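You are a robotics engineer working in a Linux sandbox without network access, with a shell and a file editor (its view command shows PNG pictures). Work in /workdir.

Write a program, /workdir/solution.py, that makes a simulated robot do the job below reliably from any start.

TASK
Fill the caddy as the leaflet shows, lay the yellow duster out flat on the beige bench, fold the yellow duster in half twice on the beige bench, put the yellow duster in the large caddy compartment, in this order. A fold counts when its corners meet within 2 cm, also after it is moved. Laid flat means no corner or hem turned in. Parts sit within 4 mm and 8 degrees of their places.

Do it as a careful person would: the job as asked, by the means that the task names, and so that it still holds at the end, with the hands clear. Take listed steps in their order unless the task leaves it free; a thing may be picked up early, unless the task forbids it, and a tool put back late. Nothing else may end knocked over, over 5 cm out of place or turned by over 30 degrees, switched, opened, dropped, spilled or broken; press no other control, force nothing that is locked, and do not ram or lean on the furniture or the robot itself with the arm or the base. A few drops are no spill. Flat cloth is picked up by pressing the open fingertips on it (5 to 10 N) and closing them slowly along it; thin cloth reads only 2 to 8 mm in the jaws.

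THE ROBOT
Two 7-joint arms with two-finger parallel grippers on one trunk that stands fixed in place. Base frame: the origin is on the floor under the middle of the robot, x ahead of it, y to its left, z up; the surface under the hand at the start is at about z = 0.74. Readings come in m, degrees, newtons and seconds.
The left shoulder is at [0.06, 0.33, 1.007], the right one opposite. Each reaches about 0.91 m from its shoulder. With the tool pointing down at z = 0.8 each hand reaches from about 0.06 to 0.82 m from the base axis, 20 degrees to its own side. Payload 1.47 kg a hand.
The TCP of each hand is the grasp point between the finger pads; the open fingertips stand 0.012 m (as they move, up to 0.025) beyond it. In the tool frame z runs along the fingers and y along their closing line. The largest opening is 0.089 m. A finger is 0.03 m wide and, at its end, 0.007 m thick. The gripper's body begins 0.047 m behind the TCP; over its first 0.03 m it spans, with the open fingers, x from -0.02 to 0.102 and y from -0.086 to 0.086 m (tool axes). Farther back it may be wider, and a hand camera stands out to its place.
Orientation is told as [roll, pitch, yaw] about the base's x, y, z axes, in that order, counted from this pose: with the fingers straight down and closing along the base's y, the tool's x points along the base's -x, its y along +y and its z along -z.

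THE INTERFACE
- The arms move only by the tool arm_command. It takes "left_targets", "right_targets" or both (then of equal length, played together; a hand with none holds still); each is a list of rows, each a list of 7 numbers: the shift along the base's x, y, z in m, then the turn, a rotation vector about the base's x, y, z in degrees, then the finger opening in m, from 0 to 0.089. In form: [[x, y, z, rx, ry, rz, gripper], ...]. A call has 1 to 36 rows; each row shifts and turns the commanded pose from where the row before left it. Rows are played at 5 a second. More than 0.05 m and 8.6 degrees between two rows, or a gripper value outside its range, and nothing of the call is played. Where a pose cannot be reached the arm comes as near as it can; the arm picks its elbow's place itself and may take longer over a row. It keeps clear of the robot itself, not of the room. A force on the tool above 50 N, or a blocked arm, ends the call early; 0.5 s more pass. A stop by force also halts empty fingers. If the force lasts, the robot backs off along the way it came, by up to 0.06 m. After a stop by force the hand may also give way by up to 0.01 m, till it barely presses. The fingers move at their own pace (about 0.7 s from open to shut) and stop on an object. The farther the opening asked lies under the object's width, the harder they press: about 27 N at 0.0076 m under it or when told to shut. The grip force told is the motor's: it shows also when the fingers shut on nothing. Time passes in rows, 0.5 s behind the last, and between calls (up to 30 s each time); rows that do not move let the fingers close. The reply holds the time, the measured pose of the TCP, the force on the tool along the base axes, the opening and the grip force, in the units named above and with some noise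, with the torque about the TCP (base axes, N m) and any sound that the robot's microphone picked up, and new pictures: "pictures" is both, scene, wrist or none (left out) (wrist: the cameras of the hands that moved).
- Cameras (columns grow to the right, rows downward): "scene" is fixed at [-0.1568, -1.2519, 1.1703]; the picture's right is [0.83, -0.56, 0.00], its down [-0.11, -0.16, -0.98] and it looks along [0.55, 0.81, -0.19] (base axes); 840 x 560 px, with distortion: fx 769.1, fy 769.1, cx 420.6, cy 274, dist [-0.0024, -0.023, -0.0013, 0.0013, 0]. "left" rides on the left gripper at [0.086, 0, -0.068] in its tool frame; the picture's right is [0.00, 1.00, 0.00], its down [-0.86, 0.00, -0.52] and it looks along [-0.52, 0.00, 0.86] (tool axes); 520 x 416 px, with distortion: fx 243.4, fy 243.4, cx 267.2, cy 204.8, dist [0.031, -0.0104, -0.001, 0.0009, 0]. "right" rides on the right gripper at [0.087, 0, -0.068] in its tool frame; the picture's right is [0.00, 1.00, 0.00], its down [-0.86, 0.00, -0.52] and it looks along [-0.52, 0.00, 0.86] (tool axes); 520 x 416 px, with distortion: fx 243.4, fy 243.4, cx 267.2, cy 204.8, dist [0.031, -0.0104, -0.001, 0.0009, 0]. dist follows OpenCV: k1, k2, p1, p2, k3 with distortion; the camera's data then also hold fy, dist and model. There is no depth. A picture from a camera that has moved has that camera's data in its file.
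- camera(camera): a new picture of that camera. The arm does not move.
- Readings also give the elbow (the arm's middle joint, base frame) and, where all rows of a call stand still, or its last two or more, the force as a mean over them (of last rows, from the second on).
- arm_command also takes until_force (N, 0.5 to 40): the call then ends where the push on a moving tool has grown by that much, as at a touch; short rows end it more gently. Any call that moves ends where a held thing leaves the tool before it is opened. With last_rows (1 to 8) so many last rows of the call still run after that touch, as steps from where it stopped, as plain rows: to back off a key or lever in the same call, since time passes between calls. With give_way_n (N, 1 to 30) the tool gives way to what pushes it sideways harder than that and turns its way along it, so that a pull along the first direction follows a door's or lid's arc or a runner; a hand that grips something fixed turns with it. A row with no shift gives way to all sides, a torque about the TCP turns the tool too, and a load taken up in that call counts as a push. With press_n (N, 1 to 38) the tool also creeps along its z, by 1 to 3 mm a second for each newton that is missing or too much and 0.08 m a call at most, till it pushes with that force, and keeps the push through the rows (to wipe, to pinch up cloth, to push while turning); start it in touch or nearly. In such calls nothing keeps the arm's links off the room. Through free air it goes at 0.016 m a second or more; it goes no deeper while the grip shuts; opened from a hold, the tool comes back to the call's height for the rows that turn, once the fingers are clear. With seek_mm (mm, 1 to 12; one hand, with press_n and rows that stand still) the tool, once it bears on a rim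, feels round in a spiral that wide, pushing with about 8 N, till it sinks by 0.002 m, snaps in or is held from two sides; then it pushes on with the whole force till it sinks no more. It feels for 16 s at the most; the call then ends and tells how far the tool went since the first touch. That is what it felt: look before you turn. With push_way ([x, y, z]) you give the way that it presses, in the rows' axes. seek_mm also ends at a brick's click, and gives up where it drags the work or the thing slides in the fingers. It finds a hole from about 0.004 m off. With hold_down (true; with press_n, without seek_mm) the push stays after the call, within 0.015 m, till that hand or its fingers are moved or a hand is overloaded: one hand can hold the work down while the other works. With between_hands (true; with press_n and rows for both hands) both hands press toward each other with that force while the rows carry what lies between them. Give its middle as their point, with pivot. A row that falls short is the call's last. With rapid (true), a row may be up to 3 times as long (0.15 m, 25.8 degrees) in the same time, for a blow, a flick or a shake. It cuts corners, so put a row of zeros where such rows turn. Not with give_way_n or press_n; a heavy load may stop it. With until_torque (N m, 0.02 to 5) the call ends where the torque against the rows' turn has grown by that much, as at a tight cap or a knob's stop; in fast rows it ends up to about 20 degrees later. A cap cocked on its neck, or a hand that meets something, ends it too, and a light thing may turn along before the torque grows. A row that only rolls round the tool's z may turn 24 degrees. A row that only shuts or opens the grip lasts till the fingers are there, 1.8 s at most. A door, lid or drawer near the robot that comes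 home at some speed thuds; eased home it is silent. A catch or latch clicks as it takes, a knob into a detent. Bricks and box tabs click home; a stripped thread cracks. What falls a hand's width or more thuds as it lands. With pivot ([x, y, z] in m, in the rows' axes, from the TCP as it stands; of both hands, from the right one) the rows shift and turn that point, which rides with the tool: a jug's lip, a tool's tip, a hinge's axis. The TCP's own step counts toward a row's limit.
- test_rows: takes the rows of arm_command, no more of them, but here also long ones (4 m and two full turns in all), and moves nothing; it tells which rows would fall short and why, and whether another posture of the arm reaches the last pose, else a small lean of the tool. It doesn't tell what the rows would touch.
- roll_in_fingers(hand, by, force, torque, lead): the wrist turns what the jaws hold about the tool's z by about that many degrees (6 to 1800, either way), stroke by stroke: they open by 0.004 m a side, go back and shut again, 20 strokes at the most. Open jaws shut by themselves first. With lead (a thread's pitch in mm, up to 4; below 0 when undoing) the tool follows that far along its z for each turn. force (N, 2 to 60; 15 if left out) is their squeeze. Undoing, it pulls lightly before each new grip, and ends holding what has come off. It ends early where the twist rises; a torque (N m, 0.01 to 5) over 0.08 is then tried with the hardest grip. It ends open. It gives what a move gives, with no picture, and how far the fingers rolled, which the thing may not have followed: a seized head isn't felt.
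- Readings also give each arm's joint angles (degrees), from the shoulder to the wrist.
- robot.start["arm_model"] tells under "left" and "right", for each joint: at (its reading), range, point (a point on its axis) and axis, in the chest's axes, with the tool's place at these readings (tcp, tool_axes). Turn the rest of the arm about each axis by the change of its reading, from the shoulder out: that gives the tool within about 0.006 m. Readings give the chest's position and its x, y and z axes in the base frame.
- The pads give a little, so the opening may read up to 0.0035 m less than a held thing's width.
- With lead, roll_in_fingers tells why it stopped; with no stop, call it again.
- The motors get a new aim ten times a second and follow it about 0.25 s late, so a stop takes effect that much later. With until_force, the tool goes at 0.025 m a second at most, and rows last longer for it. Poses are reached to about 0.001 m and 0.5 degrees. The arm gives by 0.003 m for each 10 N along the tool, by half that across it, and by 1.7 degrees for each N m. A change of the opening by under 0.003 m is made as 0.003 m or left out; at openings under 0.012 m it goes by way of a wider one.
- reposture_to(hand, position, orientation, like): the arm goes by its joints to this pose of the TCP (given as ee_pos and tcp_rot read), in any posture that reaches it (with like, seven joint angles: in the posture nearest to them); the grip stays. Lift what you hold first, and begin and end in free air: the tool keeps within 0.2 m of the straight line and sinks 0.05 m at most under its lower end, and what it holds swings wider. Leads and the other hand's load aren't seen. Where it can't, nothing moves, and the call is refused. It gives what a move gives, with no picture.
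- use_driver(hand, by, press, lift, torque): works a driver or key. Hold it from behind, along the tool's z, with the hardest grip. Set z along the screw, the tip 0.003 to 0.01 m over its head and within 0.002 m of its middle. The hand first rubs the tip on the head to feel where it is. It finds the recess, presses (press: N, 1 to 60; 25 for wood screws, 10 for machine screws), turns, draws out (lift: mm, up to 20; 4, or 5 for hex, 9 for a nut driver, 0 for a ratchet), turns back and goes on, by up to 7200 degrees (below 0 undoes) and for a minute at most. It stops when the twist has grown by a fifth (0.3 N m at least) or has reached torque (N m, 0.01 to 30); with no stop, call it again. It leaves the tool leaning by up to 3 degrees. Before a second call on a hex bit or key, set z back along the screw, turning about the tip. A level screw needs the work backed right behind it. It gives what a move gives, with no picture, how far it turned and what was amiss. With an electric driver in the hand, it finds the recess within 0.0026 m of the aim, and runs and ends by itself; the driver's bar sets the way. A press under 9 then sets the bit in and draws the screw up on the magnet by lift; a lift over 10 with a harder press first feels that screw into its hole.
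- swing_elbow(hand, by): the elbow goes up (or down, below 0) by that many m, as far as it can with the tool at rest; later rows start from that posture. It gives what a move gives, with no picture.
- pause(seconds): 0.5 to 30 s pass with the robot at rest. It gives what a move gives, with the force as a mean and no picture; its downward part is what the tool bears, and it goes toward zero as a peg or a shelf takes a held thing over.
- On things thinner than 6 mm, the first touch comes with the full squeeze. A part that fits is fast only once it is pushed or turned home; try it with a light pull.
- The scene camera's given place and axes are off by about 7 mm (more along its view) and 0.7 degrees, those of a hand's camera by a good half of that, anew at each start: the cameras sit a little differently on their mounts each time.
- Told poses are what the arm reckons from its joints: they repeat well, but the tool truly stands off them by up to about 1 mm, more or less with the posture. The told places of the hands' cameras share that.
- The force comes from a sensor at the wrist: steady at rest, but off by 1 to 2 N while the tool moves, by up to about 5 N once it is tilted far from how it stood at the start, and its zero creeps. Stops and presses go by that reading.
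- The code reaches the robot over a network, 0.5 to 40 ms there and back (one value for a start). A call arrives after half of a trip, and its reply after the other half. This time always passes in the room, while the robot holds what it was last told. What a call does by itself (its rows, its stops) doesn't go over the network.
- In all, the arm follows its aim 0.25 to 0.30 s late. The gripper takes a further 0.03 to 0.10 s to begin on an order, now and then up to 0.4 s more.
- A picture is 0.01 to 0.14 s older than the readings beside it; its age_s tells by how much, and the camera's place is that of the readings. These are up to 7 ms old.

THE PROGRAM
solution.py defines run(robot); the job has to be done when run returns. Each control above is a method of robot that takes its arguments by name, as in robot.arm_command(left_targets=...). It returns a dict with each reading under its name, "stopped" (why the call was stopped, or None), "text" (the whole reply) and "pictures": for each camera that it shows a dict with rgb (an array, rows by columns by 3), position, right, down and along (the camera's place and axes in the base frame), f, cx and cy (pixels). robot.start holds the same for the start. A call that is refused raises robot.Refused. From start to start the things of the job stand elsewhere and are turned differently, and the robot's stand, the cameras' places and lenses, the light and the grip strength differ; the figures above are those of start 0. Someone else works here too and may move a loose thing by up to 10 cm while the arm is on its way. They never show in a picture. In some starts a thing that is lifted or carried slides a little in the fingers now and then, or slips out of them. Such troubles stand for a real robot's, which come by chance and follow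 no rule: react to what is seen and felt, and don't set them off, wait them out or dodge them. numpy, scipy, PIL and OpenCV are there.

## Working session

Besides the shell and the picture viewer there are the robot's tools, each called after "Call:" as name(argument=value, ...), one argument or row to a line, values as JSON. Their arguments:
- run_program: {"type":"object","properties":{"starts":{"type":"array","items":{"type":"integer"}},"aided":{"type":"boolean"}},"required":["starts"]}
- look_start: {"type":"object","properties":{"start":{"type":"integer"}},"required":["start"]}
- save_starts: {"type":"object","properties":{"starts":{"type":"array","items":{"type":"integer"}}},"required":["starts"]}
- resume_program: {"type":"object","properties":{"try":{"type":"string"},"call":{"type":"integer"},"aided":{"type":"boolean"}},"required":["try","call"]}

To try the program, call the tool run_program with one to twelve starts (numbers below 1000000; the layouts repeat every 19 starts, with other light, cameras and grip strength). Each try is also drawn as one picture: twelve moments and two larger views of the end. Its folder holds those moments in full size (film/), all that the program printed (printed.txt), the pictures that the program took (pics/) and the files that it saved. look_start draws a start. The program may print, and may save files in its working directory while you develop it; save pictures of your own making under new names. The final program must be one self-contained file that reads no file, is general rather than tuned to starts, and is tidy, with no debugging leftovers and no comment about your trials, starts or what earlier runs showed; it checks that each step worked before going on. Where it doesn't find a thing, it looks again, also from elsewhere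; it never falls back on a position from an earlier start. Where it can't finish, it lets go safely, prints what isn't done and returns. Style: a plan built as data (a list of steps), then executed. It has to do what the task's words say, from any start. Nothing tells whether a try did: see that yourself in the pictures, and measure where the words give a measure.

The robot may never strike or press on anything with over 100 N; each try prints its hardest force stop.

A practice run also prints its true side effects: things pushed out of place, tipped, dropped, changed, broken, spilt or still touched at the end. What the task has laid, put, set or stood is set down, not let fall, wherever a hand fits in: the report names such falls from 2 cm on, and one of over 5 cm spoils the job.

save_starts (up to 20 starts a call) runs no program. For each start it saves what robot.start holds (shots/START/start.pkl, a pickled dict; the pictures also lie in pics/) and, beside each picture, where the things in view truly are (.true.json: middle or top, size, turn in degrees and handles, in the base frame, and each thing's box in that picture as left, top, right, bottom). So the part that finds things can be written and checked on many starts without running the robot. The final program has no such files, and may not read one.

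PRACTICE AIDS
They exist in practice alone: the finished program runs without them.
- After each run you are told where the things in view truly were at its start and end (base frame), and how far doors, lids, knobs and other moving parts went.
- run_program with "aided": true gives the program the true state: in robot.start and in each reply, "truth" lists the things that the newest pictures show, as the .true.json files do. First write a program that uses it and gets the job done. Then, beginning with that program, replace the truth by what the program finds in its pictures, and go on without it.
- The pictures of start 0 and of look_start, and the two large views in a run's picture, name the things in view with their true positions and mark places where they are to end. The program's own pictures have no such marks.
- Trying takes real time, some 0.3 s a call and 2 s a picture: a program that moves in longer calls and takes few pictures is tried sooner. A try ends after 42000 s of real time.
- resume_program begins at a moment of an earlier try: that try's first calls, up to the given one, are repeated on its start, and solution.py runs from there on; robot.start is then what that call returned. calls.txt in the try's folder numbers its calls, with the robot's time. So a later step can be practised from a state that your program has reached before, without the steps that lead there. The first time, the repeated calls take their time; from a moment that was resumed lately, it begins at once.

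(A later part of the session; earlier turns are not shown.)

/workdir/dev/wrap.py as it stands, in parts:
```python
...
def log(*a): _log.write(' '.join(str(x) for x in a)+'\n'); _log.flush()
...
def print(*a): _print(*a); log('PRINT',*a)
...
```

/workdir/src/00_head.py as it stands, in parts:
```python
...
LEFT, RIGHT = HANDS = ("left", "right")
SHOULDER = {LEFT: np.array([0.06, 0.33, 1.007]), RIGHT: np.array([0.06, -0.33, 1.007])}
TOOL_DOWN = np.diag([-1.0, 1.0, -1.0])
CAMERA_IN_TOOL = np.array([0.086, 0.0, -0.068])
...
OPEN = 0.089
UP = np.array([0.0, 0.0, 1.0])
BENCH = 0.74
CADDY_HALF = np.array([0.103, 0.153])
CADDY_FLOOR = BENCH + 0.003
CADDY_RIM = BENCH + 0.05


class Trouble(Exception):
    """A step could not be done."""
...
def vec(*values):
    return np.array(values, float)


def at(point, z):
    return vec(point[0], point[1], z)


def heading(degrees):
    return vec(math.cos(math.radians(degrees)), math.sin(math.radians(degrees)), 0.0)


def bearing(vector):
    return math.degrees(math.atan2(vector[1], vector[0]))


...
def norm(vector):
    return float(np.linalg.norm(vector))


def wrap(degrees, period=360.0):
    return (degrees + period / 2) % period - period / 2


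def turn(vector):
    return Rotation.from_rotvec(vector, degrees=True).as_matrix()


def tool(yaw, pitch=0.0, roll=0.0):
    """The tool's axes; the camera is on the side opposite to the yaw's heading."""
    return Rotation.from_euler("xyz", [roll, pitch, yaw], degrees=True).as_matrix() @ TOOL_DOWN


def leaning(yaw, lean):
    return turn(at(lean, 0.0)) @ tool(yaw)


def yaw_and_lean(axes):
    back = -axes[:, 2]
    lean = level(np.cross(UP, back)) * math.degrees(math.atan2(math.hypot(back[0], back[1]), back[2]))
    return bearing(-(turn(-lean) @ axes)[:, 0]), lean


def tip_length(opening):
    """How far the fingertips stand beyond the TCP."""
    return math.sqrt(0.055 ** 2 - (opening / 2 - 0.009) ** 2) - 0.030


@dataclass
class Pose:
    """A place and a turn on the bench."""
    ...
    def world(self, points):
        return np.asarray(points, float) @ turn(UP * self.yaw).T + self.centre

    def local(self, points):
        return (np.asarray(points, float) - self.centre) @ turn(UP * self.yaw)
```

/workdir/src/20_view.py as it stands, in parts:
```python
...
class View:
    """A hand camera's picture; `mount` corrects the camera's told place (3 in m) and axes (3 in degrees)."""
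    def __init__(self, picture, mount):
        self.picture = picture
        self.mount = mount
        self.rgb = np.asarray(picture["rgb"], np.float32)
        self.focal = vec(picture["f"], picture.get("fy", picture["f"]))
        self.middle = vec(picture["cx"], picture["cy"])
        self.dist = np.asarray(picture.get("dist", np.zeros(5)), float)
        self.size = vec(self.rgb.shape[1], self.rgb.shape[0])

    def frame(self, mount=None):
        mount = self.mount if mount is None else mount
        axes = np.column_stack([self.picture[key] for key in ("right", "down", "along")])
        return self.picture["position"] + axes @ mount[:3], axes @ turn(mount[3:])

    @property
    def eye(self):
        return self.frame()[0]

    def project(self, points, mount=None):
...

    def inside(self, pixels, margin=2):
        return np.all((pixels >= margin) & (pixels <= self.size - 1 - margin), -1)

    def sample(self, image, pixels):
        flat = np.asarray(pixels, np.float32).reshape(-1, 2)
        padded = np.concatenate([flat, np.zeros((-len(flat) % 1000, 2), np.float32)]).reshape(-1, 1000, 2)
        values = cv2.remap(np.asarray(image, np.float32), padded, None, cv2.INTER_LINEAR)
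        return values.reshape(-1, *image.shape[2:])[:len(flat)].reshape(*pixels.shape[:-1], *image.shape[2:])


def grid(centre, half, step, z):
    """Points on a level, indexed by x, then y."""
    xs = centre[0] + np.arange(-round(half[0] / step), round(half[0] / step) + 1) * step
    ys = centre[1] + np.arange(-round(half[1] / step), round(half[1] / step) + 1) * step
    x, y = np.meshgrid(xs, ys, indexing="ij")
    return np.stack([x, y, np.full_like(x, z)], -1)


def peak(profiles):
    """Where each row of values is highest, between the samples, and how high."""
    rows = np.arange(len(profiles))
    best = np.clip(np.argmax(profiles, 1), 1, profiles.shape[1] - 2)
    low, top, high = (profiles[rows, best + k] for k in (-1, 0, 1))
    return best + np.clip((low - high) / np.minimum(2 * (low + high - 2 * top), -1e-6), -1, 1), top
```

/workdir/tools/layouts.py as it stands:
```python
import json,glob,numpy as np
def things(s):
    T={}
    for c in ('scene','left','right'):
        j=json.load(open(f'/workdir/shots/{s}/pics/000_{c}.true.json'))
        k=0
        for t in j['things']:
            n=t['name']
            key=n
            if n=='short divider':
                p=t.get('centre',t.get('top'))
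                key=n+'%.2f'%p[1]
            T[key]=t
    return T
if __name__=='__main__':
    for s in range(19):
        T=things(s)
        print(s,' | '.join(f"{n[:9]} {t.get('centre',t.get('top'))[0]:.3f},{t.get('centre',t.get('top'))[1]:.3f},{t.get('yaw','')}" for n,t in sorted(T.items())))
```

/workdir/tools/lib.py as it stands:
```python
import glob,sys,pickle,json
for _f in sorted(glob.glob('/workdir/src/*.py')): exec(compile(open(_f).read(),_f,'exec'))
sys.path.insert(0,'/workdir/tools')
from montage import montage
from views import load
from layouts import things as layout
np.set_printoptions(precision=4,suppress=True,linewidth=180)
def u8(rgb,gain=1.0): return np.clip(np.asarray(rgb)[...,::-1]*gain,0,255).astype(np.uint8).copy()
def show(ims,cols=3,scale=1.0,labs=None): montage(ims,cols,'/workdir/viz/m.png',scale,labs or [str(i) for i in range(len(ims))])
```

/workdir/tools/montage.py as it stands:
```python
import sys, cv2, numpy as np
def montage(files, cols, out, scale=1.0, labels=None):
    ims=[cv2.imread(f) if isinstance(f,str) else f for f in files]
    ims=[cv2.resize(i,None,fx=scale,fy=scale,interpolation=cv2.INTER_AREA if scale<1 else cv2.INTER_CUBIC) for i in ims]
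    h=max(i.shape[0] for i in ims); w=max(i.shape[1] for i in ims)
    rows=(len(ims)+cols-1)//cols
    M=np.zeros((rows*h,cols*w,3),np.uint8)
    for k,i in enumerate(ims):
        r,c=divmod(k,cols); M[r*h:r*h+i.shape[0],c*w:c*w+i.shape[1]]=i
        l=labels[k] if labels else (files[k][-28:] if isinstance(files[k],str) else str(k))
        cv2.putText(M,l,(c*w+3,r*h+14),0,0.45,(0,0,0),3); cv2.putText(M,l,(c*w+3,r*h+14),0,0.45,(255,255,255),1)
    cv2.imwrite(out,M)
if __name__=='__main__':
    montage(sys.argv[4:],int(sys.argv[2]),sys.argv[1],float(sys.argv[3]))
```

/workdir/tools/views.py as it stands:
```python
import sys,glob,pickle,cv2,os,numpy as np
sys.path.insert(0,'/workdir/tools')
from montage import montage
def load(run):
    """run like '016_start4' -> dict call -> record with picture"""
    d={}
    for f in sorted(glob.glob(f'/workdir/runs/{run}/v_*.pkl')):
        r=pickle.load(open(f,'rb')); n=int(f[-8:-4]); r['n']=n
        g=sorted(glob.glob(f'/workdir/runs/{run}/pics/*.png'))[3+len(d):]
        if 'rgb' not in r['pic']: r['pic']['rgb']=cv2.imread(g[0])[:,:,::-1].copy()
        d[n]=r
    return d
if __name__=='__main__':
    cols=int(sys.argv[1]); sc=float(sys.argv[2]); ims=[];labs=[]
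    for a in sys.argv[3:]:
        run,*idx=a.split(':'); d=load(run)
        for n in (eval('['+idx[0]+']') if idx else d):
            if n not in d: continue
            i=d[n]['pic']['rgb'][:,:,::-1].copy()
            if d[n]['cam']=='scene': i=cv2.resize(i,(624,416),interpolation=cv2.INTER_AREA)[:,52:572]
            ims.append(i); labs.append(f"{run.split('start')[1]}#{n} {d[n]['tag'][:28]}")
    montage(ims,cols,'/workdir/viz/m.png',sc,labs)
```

View /workdir/viz/m.png

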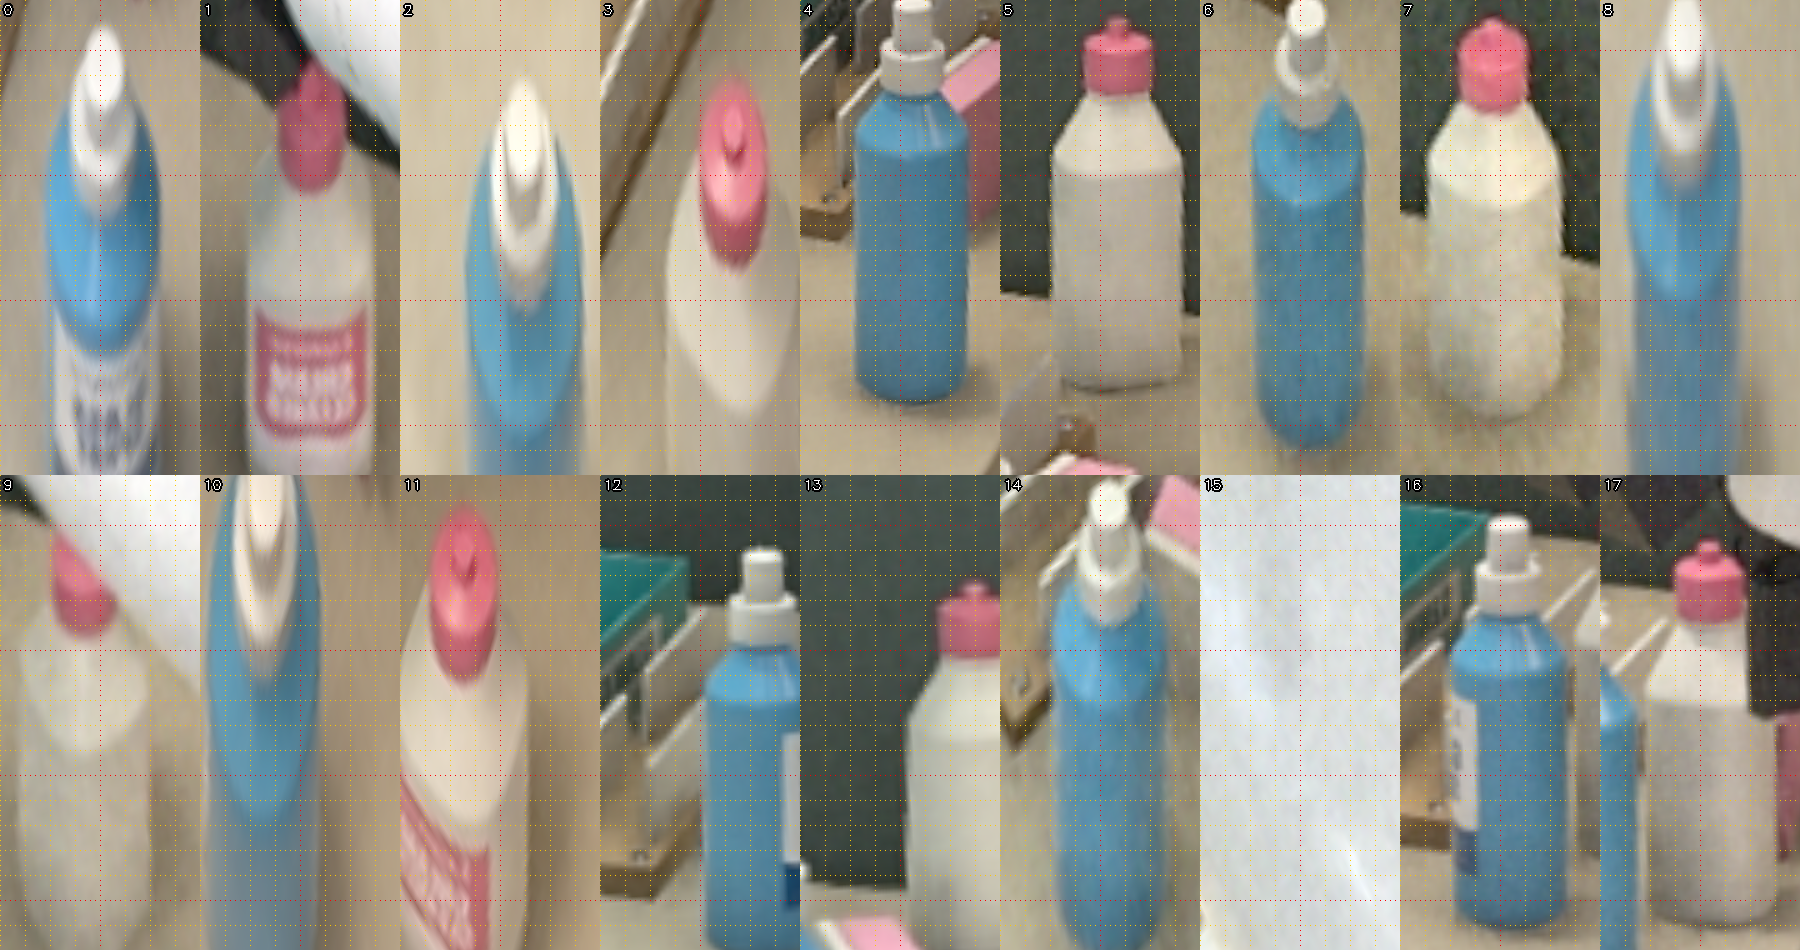

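```bash
cd /workdir; cat > src/10_hands.py <<'EOF'

# ---------------------------------------------------------------- moving

class Arm:
    """The joints of one arm, to choose postures with the elbow upright and to foresee reach."""

    def __init__(self, hand, model, chest):
        self.hand = hand
        self.side = 1 if hand == LEFT else -1
        self.rest = np.array(model["at"], float)
        self.points = np.array([*model["point"], model["tcp"]], float) + chest
        self.spins = np.array(model["axis"], float)
        self.axes = np.array(model["tool_axes"], float).T

    def outward(self, place):
        return bearing(place - SHOULDER[self.hand])

    def forward(self, joints):
        """The joints' places and the TCP, the joints' axes, and the tool's axes."""
        points, spins, axes = self.points.copy(), self.spins.copy(), np.eye(3)
        for k, own in enumerate(turn(self.spins * (joints - self.rest)[:, None])):
            spins[k] = axes @ self.spins[k]
            axes = axes @ own
            points[k + 1] = points[k] + axes @ (self.points[k + 1] - self.points[k])
        return points, spins, axes @ self.axes

    def solve(self, place, axes):
        """Joint angles for the pose, well within the joints' ends, or None."""
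        out = self.outward(place - 0.25 * axes[:, 2])
        wrist = (yaw_and_lean(axes)[0] - out) % 360 - 180
        joints, free = vec(-self.side * out, 10, 0, 105, 0, 65, self.side * wrist), [0, 1, 3, 4, 5, 6]
        for _ in range(25):
            points, spins, now = self.forward(joints)
            error = np.concatenate([place - points[7], 0.3 * Rotation.from_matrix(axes @ now.T).as_rotvec()])
            if norm(error) < 5e-4:
                fine = joints[3] > 42 and joints[3] < 170 and joints[5] > 12 and abs(joints[6]) < 165
                return joints if fine and abs(joints[4]) < 90 else None
            slopes = np.hstack([np.cross(spins, points[7] - points[:7]), 0.3 * spins])[free].T
            change = np.degrees(np.linalg.solve(slopes.T @ slopes + 2e-5 * np.eye(6), slopes.T @ error))
            joints[free] += change * min(1.0, 25 / np.abs(change).max())
        return None

    def leftmost(self, joints):
        """How far the housings of the elbow and the wrist stand out along y."""
        points, spins, _ = self.forward(joints)
        return max(points[k, 1] + length * spins[k, 1] + radius * math.sqrt(max(1 - spins[k, 1] ** 2, 0))
                   for k, length, radius in ((3, 0.13, 0.045), (5, 0.088, 0.035)))


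@dataclass
class Aim:
    """A waypoint of one hand; what is left out stays as it is."""
    place: np.ndarray = None
    axes: np.ndarray = None
    opening: float = None


class Hands:
    """Both arms: their latest readings, their moves and their cameras."""

    def __init__(self, robot):
        self.robot = robot
        self.reading = robot.start
        self.arm = {hand: Arm(hand, robot.start["arm_model"][hand], robot.start["chest position"]) for hand in HANDS}
        self.opening = {hand: OPEN for hand in HANDS}
        self.mount = {hand: np.zeros(6) for hand in HANDS}
        self.wall = SHOULDER[LEFT][1] + 0.2

    def place(self, hand):
        return np.array(self.reading[hand + "_ee_pos"], float)

    def axes(self, hand):
        roll, pitch, yaw = self.reading[hand + "_tcp_rot"]
        return tool(yaw, pitch, roll)

    def force(self, hand):
        return np.array(self.reading.get(hand + "_mean force", self.reading[hand + "_wrist_force"]), float)

    def width(self, hand):
        return self.reading[hand + "_grip_width"]

    def joints(self, hand):
        return np.array(self.reading[hand + "_joint angles"], float)

    def plan(self, paths, step, spin):
        """Rows along the waypoints. The wrist turns the way that keeps the camera from facing its shoulder."""
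        rows, state = {hand: [] for hand in paths}, {}
        for hand in paths:
            yaw, lean = yaw_and_lean(self.axes(hand))
            wound = self.arm[hand].outward(self.place(hand)) + 180 + self.arm[hand].side * self.joints(hand)[6]
            state[hand] = (self.place(hand), wound + wrap(yaw - wound), lean, self.opening[hand])
        for aims in zip(*paths.values()):
            before, count = dict(state), 1
            for hand, aim in zip(paths, aims):
                place, yaw, lean, opening = state[hand]
                place = place if aim.place is None else aim.place
                if aim.axes is not None:
                    (yaw, lean), out = yaw_and_lean(aim.axes), self.arm[hand].outward(place)
                    yaw = out + (yaw - out) % 360
                state[hand] = (place, yaw, lean, opening if aim.opening is None else aim.opening)
                angle = math.hypot(yaw - before[hand][1], norm(lean - before[hand][2]))
                count = max(count, math.ceil(max(norm(place - before[hand][0]) / step, angle / spin) - 1e-6))
            for hand in paths:
                (start, yaw0, lean0, _), (place, yaw, lean, opening) = before[hand], state[hand]
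                stages = [leaning(yaw0 + (yaw - yaw0) * k, lean0 + (lean - lean0) * k)
                          for k in np.linspace(0, 1, count + 1)]
                for last, following in zip(stages, stages[1:]):
                    twist = Rotation.from_matrix(following @ last.T).as_rotvec(degrees=True)
                    rows[hand].append([float(value) for value in (*(place - start) / count, *twist, opening)])
        return rows

    def play(self, rows, **options):
        """Plays the rows; tells whether all of them were played."""
        for first in range(0, len(next(iter(rows.values()))), 36):
            part = {hand + "_targets": its_rows[first:first + 36] for hand, its_rows in rows.items()}
            self.reading = self.robot.arm_command(**part, **options)
            for hand in rows:
                self.opening[hand] = part[hand + "_targets"][-1][6]
            if self.reading["stopped"] or "out of reach" in self.reading["text"]:
                return False
        return True

    def move(self, paths, step=0.04, spin=8.0, **options):
        return self.play(self.plan(paths, step, spin), **options)

    def go(self, hand, *aims, **options):
        return self.move({hand: aims}, **options)

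    def shift(self, hand, offset, **options):
        return self.go(hand, Aim(self.place(hand) + offset), **options)

    def wait(self, hands, rows=2):
        return self.move({hand: [Aim()] * rows for hand in hands})

    def grip(self, hands, opening, rows=3):
        return self.move({hand: [Aim(opening=opening)] * rows for hand in hands})

    def settle(self, hand, place, axes, tolerance=0.0003):
        """Goes to the pose and takes out what the arm leaves of the way."""
        for _ in range(4):
            if not self.go(hand, Aim(place, axes), Aim(), step=0.02, spin=5.0):
                return False
            if norm(self.place(hand) - place) < tolerance and norm(self.axes(hand) - axes) < 0.004:
                break
        return True

    def wall_gap(self, hand, joints, opening):
        points, _, axes = self.arm[hand].forward(joints)
        corners = np.concatenate([box(*block) for block in gripper_blocks(opening)]) @ axes.T + points[7]
        return self.wall - max(self.arm[hand].leftmost(joints), corners[:, 1].max())

    def can_take(self, hand, place, axes, opening):
        joints = self.arm[hand].solve(place, axes)
        return joints is not None and self.wall_gap(hand, joints, opening) > 0

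    def take_posture(self, hand, place, axes, joints):
        angles = Rotation.from_matrix(axes @ TOOL_DOWN).as_euler("xyz", degrees=True)
        try:
            self.reading = self.robot.reposture_to(hand=hand, position=place.tolist(), orientation=angles.tolist(),
                                                   like=joints.tolist())
        except self.robot.Refused:
            self.go(hand, Aim(place, axes))

    def travel(self, hand, place, axes):
        """A long way through free air, by the joints; near the side wall the arm first swings away from it."""
        arm = self.arm[hand]
        start, goal = self.joints(hand), arm.solve(place, axes)
        if goal is None:
            raise Trouble(f"the {hand} hand cannot reach {np.round(place, 2)}")
        for swing in range(0, 50, 5):
            legs = [joints + vec(swing, 0, 0, 0, 0, 0, 0) for joints in (start, goal)]
            if all(self.wall_gap(hand, between, self.opening[hand]) > 0 for between in np.linspace(*legs, 14)[1:-1]):
                break
        for joints in legs if swing else []:
            points, _, its_axes = arm.forward(joints)
            self.take_posture(hand, points[7], its_axes, joints)
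        self.take_posture(hand, place, axes, goal)

    def rise(self, hand, z):
        return self.place(hand)[2] > z - 0.005 or self.go(hand, Aim(at(self.place(hand), z)))

    def park(self, hand):
        self.rise(hand, CLEAR)
        self.travel(hand, SHOULDER[hand] + vec(0.33, 0.0, 0.05), tool(180.0))

    def look(self, hand):
        return View(self.robot.camera(camera=hand)["pictures"][hand], self.mount[hand])

    def look_from(self, hand, eye, axes):
        """A picture with the camera at `eye`, taken at rest."""
        self.travel(hand, eye - axes @ CAMERA_IN_TOOL, axes)
        self.wait([hand], 1)
        return self.look(hand)

EOF
python - <<'EOF'
s=open('/workdir/src/00_head.py').read()
s=s.replace('''CADDY_RIM = BENCH + 0.05
''','''CADDY_RIM = BENCH + 0.05
CLEAR = BENCH + 0.21
''')
s=s.replace('''@dataclass
class Pose:''','''def box(xs, ys, zs):
    return np.array([(x, y, z) for x in xs for y in ys for z in zs], float)


def rings(*profile, count=24):
    """Points on circles about the z axis, each given by its radius and its height over the bench."""
    return np.array([heading(angle) * radius + UP * (BENCH + height)
                     for radius, height in profile for angle in np.arange(count) * 360 / count])


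def gripper_blocks(opening):
    """Blocks in the tool's frame that hold the fingers, their links, the body, the wrist and the camera."""
    finger, knuckle, link = opening / 2 + 0.012, opening / 2 + 0.032, opening * 0.4 + 0.051
    return np.array([[(-0.016, 0.016), (-finger, finger), (-0.02, tip_length(opening))],
                     [(-0.016, 0.016), (-knuckle, knuckle), (-0.035, -0.01)],
                     [(-0.016, 0.016), (-link, link), (-0.1, -0.03)],
                     [(-0.03, 0.03), (-0.054, 0.054), (-0.1, -0.045)],
                     [(-0.053, 0.04), (-0.05, 0.05), (-0.2, -0.085)],
                     [(0.03, 0.108), (-0.013, 0.013), (-0.125, -0.058)]])


def gripper_gaps(place, axes, opening, points):
    """Each point's distance from the gripper."""
    blocks, local = gripper_blocks(opening), ((points - place) @ axes)[:, None]
    beyond = np.maximum(blocks[:, :, 0] - local, local - blocks[:, :, 1])
    return (np.linalg.norm(np.maximum(beyond, 0), axis=2) + np.minimum(beyond.max(2), 0)).min(1)


@dataclass
class Pose:''')
s=s.replace('''    def local(self, points):
        return (np.asarray(points, float) - self.centre) @ turn(UP * self.yaw)
''','''    def local(self, points):
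        return (np.asarray(points, float) - self.centre) @ turn(UP * self.yaw)

    def then(self, inner):
        """The pose on the bench of something given in this one's frame."""
        return Pose(*self.world(inner.centre)[:2], self.yaw + inner.yaw)
''')
open('/workdir/src/00_head.py','w').write(s)
s=open('/workdir/src/20_view.py').read()
s=s.replace('''        self.size = vec(self.rgb.shape[1], self.rgb.shape[0])
''','''        self.size = vec(self.rgb.shape[1], self.rgb.shape[0])
        self.smooth = cv2.GaussianBlur(self.rgb, (0, 0), 0.8)
        self.light = self.smooth.mean(2)
        dark = self.smooth.max(2) < 0.3 * np.percentile(self.light, 90)
        dark[:int(self.middle[1])] = False
        self.clear = 1.0 - cv2.dilate(dark.astype(np.float32), np.ones((5, 5)))
''')
s=s.replace('''    def inside(self, pixels, margin=2):
        return np.all((pixels >= margin) & (pixels <= self.size - 1 - margin), -1)
''','''    def shows(self, pixels):
        """Which pixels lie in the picture and off the dark fingers."""
        return np.all((pixels >= 1) & (pixels <= self.size - 2), -1) & (self.sample(self.clear, pixels) > 0.5)

    def share(self, colour):
        """For each pixel, from 0 to 1, how surely it has the colour."""
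        return np.clip((self.smooth @ colour / (self.light + 12) - 0.1) / 0.14, 0, 1)
''')
open('/workdir/src/20_view.py','w').write(s)
EOF
cat > src/30_things.py <<'EOF'

# ---------------------------------------------------------------- rigid things

TEAL, PINK, BLUE = vec(-1, 0.8, 0.2), vec(0.5, -1, 0.5), vec(-0.2, -0.8, 1)
BRIGHT = vec(0.5, 0.0, 0.5)
DIVIDER_TOP = CADDY_FLOOR + 0.044


@dataclass(eq=False)
class Shape:
    """How a thing looks and what room it takes, in its own frame: x to its back, z as on the bench."""
    colour: np.ndarray
    outline: np.ndarray
    body: np.ndarray
    top: float
    round: bool = False


def shell(half_x, half_y, top):
    """Points on the walls of an upright box."""
    xs, ys = (np.linspace(-half, half, int(half / 0.005) + 2) for half in (half_x, half_y))
    zs = np.arange(top, BENCH, -0.015)
    return np.concatenate([box(xs, ys[[0, -1]], zs), box(xs[[0, -1]], ys, zs)])


def divider(length):
    return Shape(BRIGHT, box((-0.0015, 0.0015), (-length / 2, length / 2), [DIVIDER_TOP]),
                 shell(0.0015, length / 2, DIVIDER_TOP), DIVIDER_TOP)


def bottle(colour, outline, *profile):
    heights = np.arange(profile[-1][1], 0, -0.008)
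    radii = np.interp(heights, *np.transpose(profile)[::-1])
    return Shape(colour, outline, rings(*zip(radii, heights), count=16), BENCH + profile[-1][1], round=True)


CADDY = Shape(TEAL, box(*np.outer(CADDY_HALF, (-1, 1)), (BENCH, CADDY_RIM)), shell(*CADDY_HALF, CADDY_RIM), CADDY_RIM)
LONG_DIVIDER, SHORT_DIVIDER = divider(0.199), divider(0.097)
SPONGE = Shape(PINK, box((-0.015, 0.008), (-0.042, 0.042), [BENCH + 0.06]), shell(0.015, 0.042, BENCH + 0.06),
               BENCH + 0.06)
CREAM = bottle(PINK, rings((0.014, 0.113), (0.014, 0.133)),
               (0.028, 0.083), (0.014, 0.113), (0.014, 0.134), (0.004, 0.142))
SPRAY = bottle(BLUE, rings((0.023, 0.087), (0.023, 0.098), (0.013, 0.115)),
               (0.023, 0.098), (0.0135, 0.115), (0.0135, 0.134), (0.008, 0.136), (0.008, 0.152))
RACK_PLACES = (Pose(-0.0175, 0, 0), Pose(0.0175, -0.066, 0), Pose(0.0175, 0.066, 0))


def level_map(views, image_of, points):
    """The mean over the views of an image's values at the points, and how many views show each point."""
    total, count = np.zeros(points.shape[:-1]), np.zeros(points.shape[:-1])
    for view in views:
        pixels = view.project(points)
        shown = view.shows(pixels)
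        total += shown * view.sample(image_of(view), pixels)
        count += shown
    return total / np.maximum(count, 1), count


def best_match(evidence, points, inside, reach, halo, yaws):
    """The pose at which a pattern covers most evidence and its halo least, with a score of up to 1."""
    step = points[1, 0, 0] - points[0, 0, 0]
    spots, best = grid((0, 0), (reach + halo,) * 2, step, 0.0), (-1.0, None)
    for yaw in yaws:
        local = Pose(0, 0, yaw).local(spots)
        pattern = inside(local[..., 0], local[..., 1])
        around = ~pattern & (ndimage.distance_transform_edt(~pattern) * step <= halo)
        kernel = pattern / pattern.sum() - 0.7 * around / around.sum()
        score = cv2.filter2D(evidence.astype(np.float32), -1, kernel, borderType=cv2.BORDER_CONSTANT)
        index = np.unravel_index(np.argmax(score), score.shape)
        best = max(best, (float(score[index]), Pose(*points[index][:2], yaw)), key=lambda match: match[0])
    return best


def search(shape, views, centre, half):
    """The rough pose of a coloured thing: where the views agree on its colour at the height of its widest part."""
    z, step, inside, reach, yaws = {
        CADDY: (CADDY_RIM, 0.004, lambda x, y: (abs(x) < CADDY_HALF[0]) & (abs(y) < CADDY_HALF[1]), 0.19,
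                range(-40, 41, 2)),
        SPONGE: (SPONGE.top, 0.002, lambda x, y: (abs(x + 0.0035) < 0.0115) & (abs(y) < 0.042), 0.046,
                 range(-90, 90, 5)),
        CREAM: (BENCH + 0.13, 0.002, lambda x, y: np.hypot(x, y) < 0.014, 0.016, [0]),
        SPRAY: (BENCH + 0.098, 0.002, lambda x, y: np.hypot(x, y) < 0.023, 0.025, [0]),
    }[shape]
    points = grid(centre, half, step, z)
    mean, count = level_map(views, lambda view: view.share(shape.colour), points)
    evidence = mean ** 2 * np.minimum(count / min(len(views), 2), 1)
    score, pose = best_match(evidence, points, inside, reach, 0.012, yaws)
    return pose if score > 0.15 else None


def search_rack(views, centre, half):
    """The rough pose of the rack, by the bright top edges of its three dividers."""
    points = grid(centre, half, 0.0015, DIVIDER_TOP)
    mean, _ = level_map(views, lambda view: np.log(view.smooth @ BRIGHT + 10), points)
    ridge = np.clip(mean - np.maximum(np.roll(mean, 3, 0), np.roll(mean, -3, 0)), 0, 0.3) / 0.3

    def inside(x, y):
        return np.any([(abs(x - place.x) < 0.0015) & (abs(y - place.y) < length / 2)
                       for place, length in zip(RACK_PLACES, (0.199, 0.097, 0.097))], 0)

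    score, pose = best_match(ridge, points, inside, 0.12, 0.005, np.arange(-6, 6.1, 1.0))
    return pose if score > 0.12 else None


def find_edges(view, shape, pose, reach):
    """Along the shape's outline: its points, the nearest edges of its colour, their normals, and the points tried."""
    seen = pose.world(shape.outline) - view.eye
    hull = shape.outline[cv2.convexHull(np.float32(seen[:, :2] / -seen[:, 2:]), returnPoints=False)[:, 0]]
    points, along = [], []
    for start, end in zip(hull, np.roll(hull, -1, 0)):
        count = max(round(norm(end - start) / 0.003), 1)
        points += [start + (end - start) * (k + 0.5) / count for k in range(count)]
        along += [(end - start) / norm(end - start)] * count
    points = np.array(points)
    pixels = view.project(pose.world(points))
    tangents = view.project(pose.world(points + np.array(along) * 0.001)) - pixels
    tangents /= np.linalg.norm(tangents, axis=1, keepdims=True) + 1e-9
    normals = tangents[:, ::-1] * (-1, 1)
    offsets = np.arange(-reach - 2.5, reach + 2.6, 0.5)
    strips = (pixels[:, None, None] + normals[:, None, None] * offsets[:, None, None]
              + tangents[:, None, None] * np.arange(-1.0, 1.1)[:, None])
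    tried = view.shows(strips).all((1, 2))
    colours = view.sample(view.rgb, strips).mean(2)
    drop = -ndimage.gaussian_filter1d(colours @ shape.colour, 1.5, axis=1, order=1)[:, 5:-5]
    index, height = peak(drop)
    found = tried & (height > 0.017 * (colours.mean((1, 2)) + 20)) & (index > 0.5) & (index < drop.shape[1] - 1.5)
    edges = pixels + normals * (offsets[5] + index / 2)[:, None]
    return points[found], edges[found], normals[found], int(tried.sum())


def fit_outline(shape, views, pose, reach=8, slack=None):
    """Refines a pose on the edges in the views and tells which share of the outline bears it out.

    With `slack` (m, degrees) the views' camera mount is refined too, by about that much."""
    start = views[0].mount.copy()
    spread = np.repeat(slack, 3) if slack else np.ones(0)
    state = np.concatenate([[pose.x, pose.y, pose.yaw, 0.0], np.zeros(len(spread))])
    guess, unit = state.copy(), np.concatenate([[0.001, 0.001, 0.5, 0.2], spread])

    def misses(values):
        mount = start + values[4:] if slack else start
        return np.concatenate([((view.project(Pose(*values[:3]).world(points), mount) - edges) * normals).sum(1)
                               + values[3] for view, (points, edges, normals, _) in zip(views, found)])

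    def cost(values):
        doubt = np.concatenate([[0.02, 0.02, 0.01 if shape.round else 10.0, 0.3], spread])
        return np.concatenate([misses(values) * weights, (values - guess) / doubt])

    for its_reach in (reach, (reach + 2) / 2, 2, 2):
        found = [find_edges(view, shape, Pose(*state[:3]), its_reach) for view in views]
        if sum(len(points) for points, *_ in found) < 8:
            return pose, 0.0
        for width in (its_reach, its_reach / 2, its_reach / 4):
            weights = 1 / np.sqrt(1 + (misses(state) / width) ** 2)
            state = least_squares(cost, state, x_scale=unit, max_nfev=6).x
        if slack:
            views[0].mount[:] = start + state[4:]
    return Pose(*state[:3]), float((np.abs(misses(state)) < 1.2).sum() / sum(tried for *_, tried in found))


def white_side_back(views, pose):
    """The sponge's pose, turned half round if its white layer lies on the other side of the pink."""
    turned = pose.then(Pose(-0.007, 0, 180))
    strip = box((0.0105, 0.0125), np.linspace(-0.035, 0.035, 15), [SPONGE.top])
    return max(pose, turned, key=lambda one: level_map(views, lambda view: view.rgb.min(2), one.world(strip))[0].mean())


def label_yaw(shape, views, pose):
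    """The bottle's yaw, with its label at the front, and whether an edge of the label was seen."""
    angles = np.arange(-180.0, 180.0)
    out = np.array([heading(180 + angle) for angle in angles])
    if shape is SPRAY:
        radius, heights, half, colour, sign = 0.023, np.linspace(0.072, 0.08, 4), 60, BLUE, -1
    else:
        radius = ((abs(out[:, :1]) / 0.023) ** 3.2 + (abs(out[:, 1:2]) / 0.025) ** 3.2) ** (-1 / 3.2)
        heights, half, colour, sign = np.linspace(0.05, 0.064, 4), 42, PINK, 1
    surface = (out * radius)[:, None] + UP * (BENCH + heights)[:, None]
    pattern, images = np.where(abs(angles) < half, 1.0, -1.0), [view.share(colour) for view in views]
    scores, edges = [], []
    for yaw in angles:
        trial, evidence, weight = Pose(pose.x, pose.y, yaw), np.zeros(360), np.zeros(360)
        points = trial.world(surface)
        for view, image in zip(views, images):
            sight, pixels = view.eye - points[:, 0], view.project(points)
            facing = (sight * (out @ turn(UP * yaw).T)).sum(1) / np.linalg.norm(sight, axis=1)
            its_weight = np.clip(facing - 0.1, 0, 0.4) * view.shows(pixels).all(1) / norm(sight[0]) ** 2
            evidence += its_weight * sign * (2 * view.sample(image, pixels).mean(1) - 1)
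            weight += its_weight
        evidence /= np.maximum(weight, 0.5)
        scores.append(evidence @ pattern)
        edges.append(max(min(evidence[180 + side * (half - 10)], -evidence[180 + side * (half + 10)])
                         for side in (-1, 1)))
    best = int(np.argmax(ndimage.gaussian_filter1d(scores, 2.0, mode="wrap")))
    return angles[best], edges[best] > 0.3

EOF
cat > /tmp/t1.py <<'EOF'
exec(open('/workdir/tools/lib.py').read())
import time
NM={CADDY:'caddy',SPONGE:'pink sponge',CREAM:'cream cleaner bottle',SPRAY:'glass spray bottle'}
def err(p,t): return f"({(p.x-t['centre'][0])*1000:.1f},{(p.y-t['centre'][1])*1000:.1f},{wrap(p.yaw-t['yaw']-90):.1f})" if p else None
for s in (4,8,12,16):
    d=load(f'016_start{s}'); T=layout(s); m=np.zeros(6); t0=time.time()
    V=[View(d[n]['pic'],m) for n in (6,8,10,12,14,16)]
    c=search(CADDY,V[:1],(0.6,0.4),(0.35,0.4)); print(s,'coarse',err(c,T['caddy']))
    c,sup=fit_outline(CADDY,V,c,14,(0.004,0.4)); print('  caddy',err(c,T['caddy']),round(sup,2),m)
    ctr,half=vec(c.x-0.12,c.y),(0.23,0.4)
    r=search_rack(V,ctr,half); ld=r.then(RACK_PLACES[0]); f,sup=fit_outline(LONG_DIVIDER,V,ld,3); print('  long',err(ld,T['long divider']),err(f,T['long divider']),round(sup,2))
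    for sh in (SPONGE,CREAM,SPRAY):
        p=search(sh,V,ctr,half); f,sup=fit_outline(sh,V,p,4); seen=''
        if sh is SPONGE: f=white_side_back(V,f)
        else: f.yaw,seen=label_yaw(sh,V,f)
        print('  ',NM[sh],err(p,T[NM[sh]]),err(f,T[NM[sh]]),round(sup,2),seen)
        if sh.round:
            W=[View(d[n]['pic'],m) for n in ((18,20,22) if sh is SPRAY else (24,26,28))]
            for w in [[v] for v in W]+[W]:
                g,sup=fit_outline(sh,w,f,6); g.yaw,seen=label_yaw(sh,w,g); print('        ',err(g,T[NM[sh]]),round(sup,2),seen,end='')
            print()
    print('  time',time.time()-t0)
EOF
python /tmp/t1.py
```

```text
4 coarse (5.0,3.0,-1.0)
  caddy (0.1,-0.6,-0.3) 0.87 [ 0.0035 -0.0027 -0.0036 -0.263  -0.0065  0.4305]
  long (-0.9,-0.1,0.0) (-0.1,0.2,-0.1) 1.0
   pink sponge (10.1,-0.6,-180.0) (0.1,-0.0,0.5) 0.64 
   cream cleaner bottle (2.1,-235.6,-16.0) (-0.5,-235.5,-120.0) 0.32 True
         (-0.5,-235.5,164.0) 0.0 False         (-0.5,-235.5,-89.0) 0.0 True         (-0.5,-235.5,-127.0) 0.0 False         (-0.5,-235.5,-94.0) 0.0 True
   glass spray bottle (3.1,-2.6,-177.0) (-0.2,-1.1,37.0) 0.62 False
         (0.3,0.3,-5.0) 0.49 True         (0.3,-0.5,33.0) 0.59 False         (1.7,-0.4,153.0) 0.43 False         (0.5,-0.1,22.0) 0.5 False
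  time 4.74711012840271
8 coarse (0.0,2.0,0.0)
  caddy (-0.8,-2.2,0.1) 0.47 [ 0.0034  0.0018 -0.0005  0.9615  0.0411 -0.4021]
  long (-1.3,-2.2,0.0) (-1.3,-2.1,-0.1) 1.0
   pink sponge (-0.8,-4.2,0.0) (-1.1,-2.3,0.5) 0.94 
   cream cleaner bottle (-0.8,-1.2,96.0) (-0.8,-1.3,-13.0) 0.81 True
         (1.9,3.2,-71.0) 1.0 False         (-1.8,0.7,48.0) 0.97 False         (0.1,-2.0,-122.0) 1.0 False         (-0.9,0.3,67.0) 0.49 False
   glass spray bottle (-0.8,-2.2,-163.0) (-0.9,-2.4,-1.0) 0.73 True
         (1.1,1.4,-24.0) 0.54 True         (-0.8,0.8,5.0) 0.77 False         (0.7,-3.4,125.0) 0.54 False         (-0.5,0.4,5.0) 0.55 False
  time 4.626269578933716
12 coarse (-2.0,-4.0,0.0)
  caddy (0.2,-0.5,0.1) 0.78 [ 0.0003  0.0018 -0.0008 -0.2849  0.04    0.3449]
  long (-0.3,-0.5,0.0) (-0.1,-0.4,-0.0) 1.0
   pink sponge (0.2,-0.5,1.0) (0.4,-0.3,0.2) 0.95 
   cream cleaner bottle (0.2,-1.5,78.0) (-0.1,0.0,70.0) 0.7 False
         (-0.3,1.4,-55.0) 1.0 False         (-0.5,-0.6,64.0) 0.82 False         (0.6,-0.1,-87.0) 0.87 False         (-0.1,-0.2,17.0) 0.68 True
   glass spray bottle (0.2,-4.5,-63.0) (0.9,-0.7,-63.0) 0.65 False
         (0.1,0.0,6.0) 0.67 False         (-2.4,-1.9,143.0) 0.43 False         (1.5,-1.6,-99.0) 0.48 False         (0.3,-0.6,-87.0) 0.57 False
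  time 4.6669721603393555
16 coarse (100.0,-54.0,-2.0)
  caddy (90.0,-42.5,-2.7) 0.07 [ 0.      0.0002  0.0099  0.9925  0.115  -0.4898]
  long (40.0,21.7,1.0) (39.8,21.1,1.6) 0.29Traceback (most recent call last):
  File "/tmp/t1.py", line 13, in <module>
    p=search(sh,V,ctr,half); f,sup=fit_outline(sh,V,p,4); seen=''
                                   ~~~~~~~~~~~^^^^^^^^^^
  File "/workdir/src/30_things.py", line 137, in fit_outline
    state = np.concatenate([[pose.x, pose.y, pose.yaw, 0.0], np.zeros(len(spread))])
                             ^^^^^^
AttributeError: 'NoneType' object has no attribute 'x'
```

```bash
cd /workdir; cat > /tmp/t2.py <<'EOF'
exec(open('/workdir/tools/lib.py').read())
ims=[]
for s,ns in ((16,(6,16)),(4,(6,14)),(8,(10,12))):
    d=load(f'016_start{s}')
    for n in ns:
        v=View(d[n]['pic'],np.zeros(6)); ims.append(u8(v.rgb))
        ims.append(u8(np.stack([v.share(PINK),v.share(TEAL),v.share(BLUE)],-1)*200+50*v.clear[...,None]))
show(ims,4,0.9)
EOF
python /tmp/t2.py
```

```text
(no output)
```

View /workdir/viz/m.png

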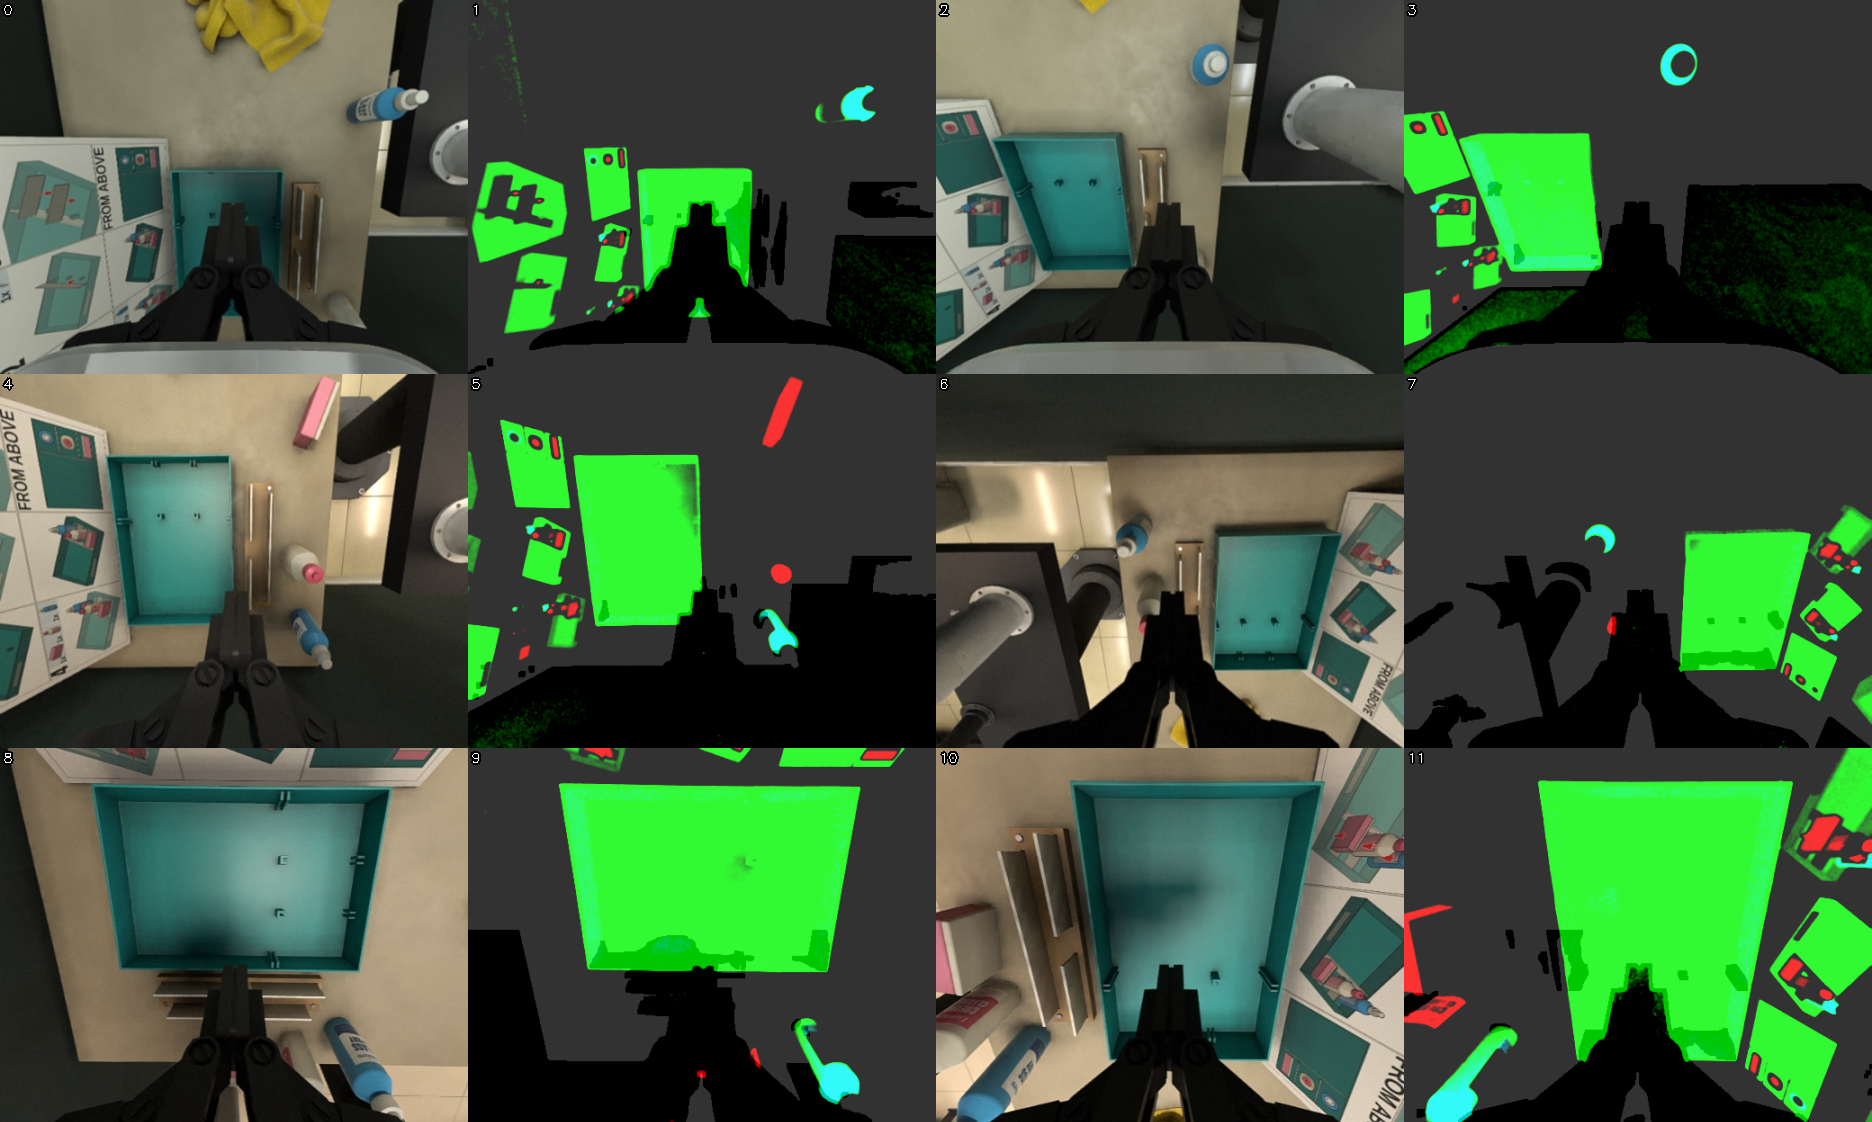

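```bash
cd /workdir; cat > /tmp/t3.py <<'EOF'
exec(open('/workdir/tools/lib.py').read())
ims=[];labs=[]
for sh,nm in ((SPRAY,'glass spray bottle'),(CREAM,'cream cleaner bottle')):
  L=[]
  for s in (4,8,12,16):
    d=load(f'016_start{s}'); T=layout(s); t=T[nm]; m=np.zeros(6)
    V=[View(d[n]['pic'],m) for n in (8,10,12)]
    c,sup=fit_outline(CADDY,V,Pose(*T['caddy']['centre'][:2],T['caddy']['yaw']+90),10,(0.004,0.4))
    for n in d:
        if d[n]['cam']!='left': continue
        v=View(d[n]['pic'],m); p=Pose(*t['centre'][:2],t['yaw']+90)
        e=p.local(v.eye); a=abs(wrap(bearing(e)-180)); el=math.degrees(math.atan2(norm(e[:2]),e[2]-0.8))
        if a<75 and el>17 and v.shows(v.project(at(p.centre,0.8)[None]))[0]: L.append((norm(e-UP*0.8),s,n,v,p,a,el))
  for _,s,n,v,p,a,el in sorted(L,key=lambda x:x[0])[:6]:
        q,sup=fit_outline(sh,[v],p,4); p=Pose(q.x,q.y,p.yaw)
        out=np.array([heading(180+a) for a in np.arange(-120,120,0.5)])
        r=0.023 if sh is SPRAY else ((abs(out[:, :1]) / 0.023) ** 3.2 + (abs(out[:, 1:2]) / 0.025) ** 3.2) ** (-1 / 3.2)
        P=(out*r)[None]+UP*(BENCH+np.arange(0.1,0,-0.0004))[:,None,None]
        im=v.sample(v.rgb,v.project(p.world(P))); im=u8(im*255/im.max())
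        for k in range(0,480,20): im[::5,k]=(0,0,255) if (k-240)%60==0 else (0,200,255)
        for k in range(0,250,25): im[k,::5]=(0,200,255)
        ims.append(im); labs.append(f'{s}#{n} off{a:.0f} el{el:.0f}')
show(ims,3,1.1,labs)
EOF
python /tmp/t3.py
```

```text
(no output)
```

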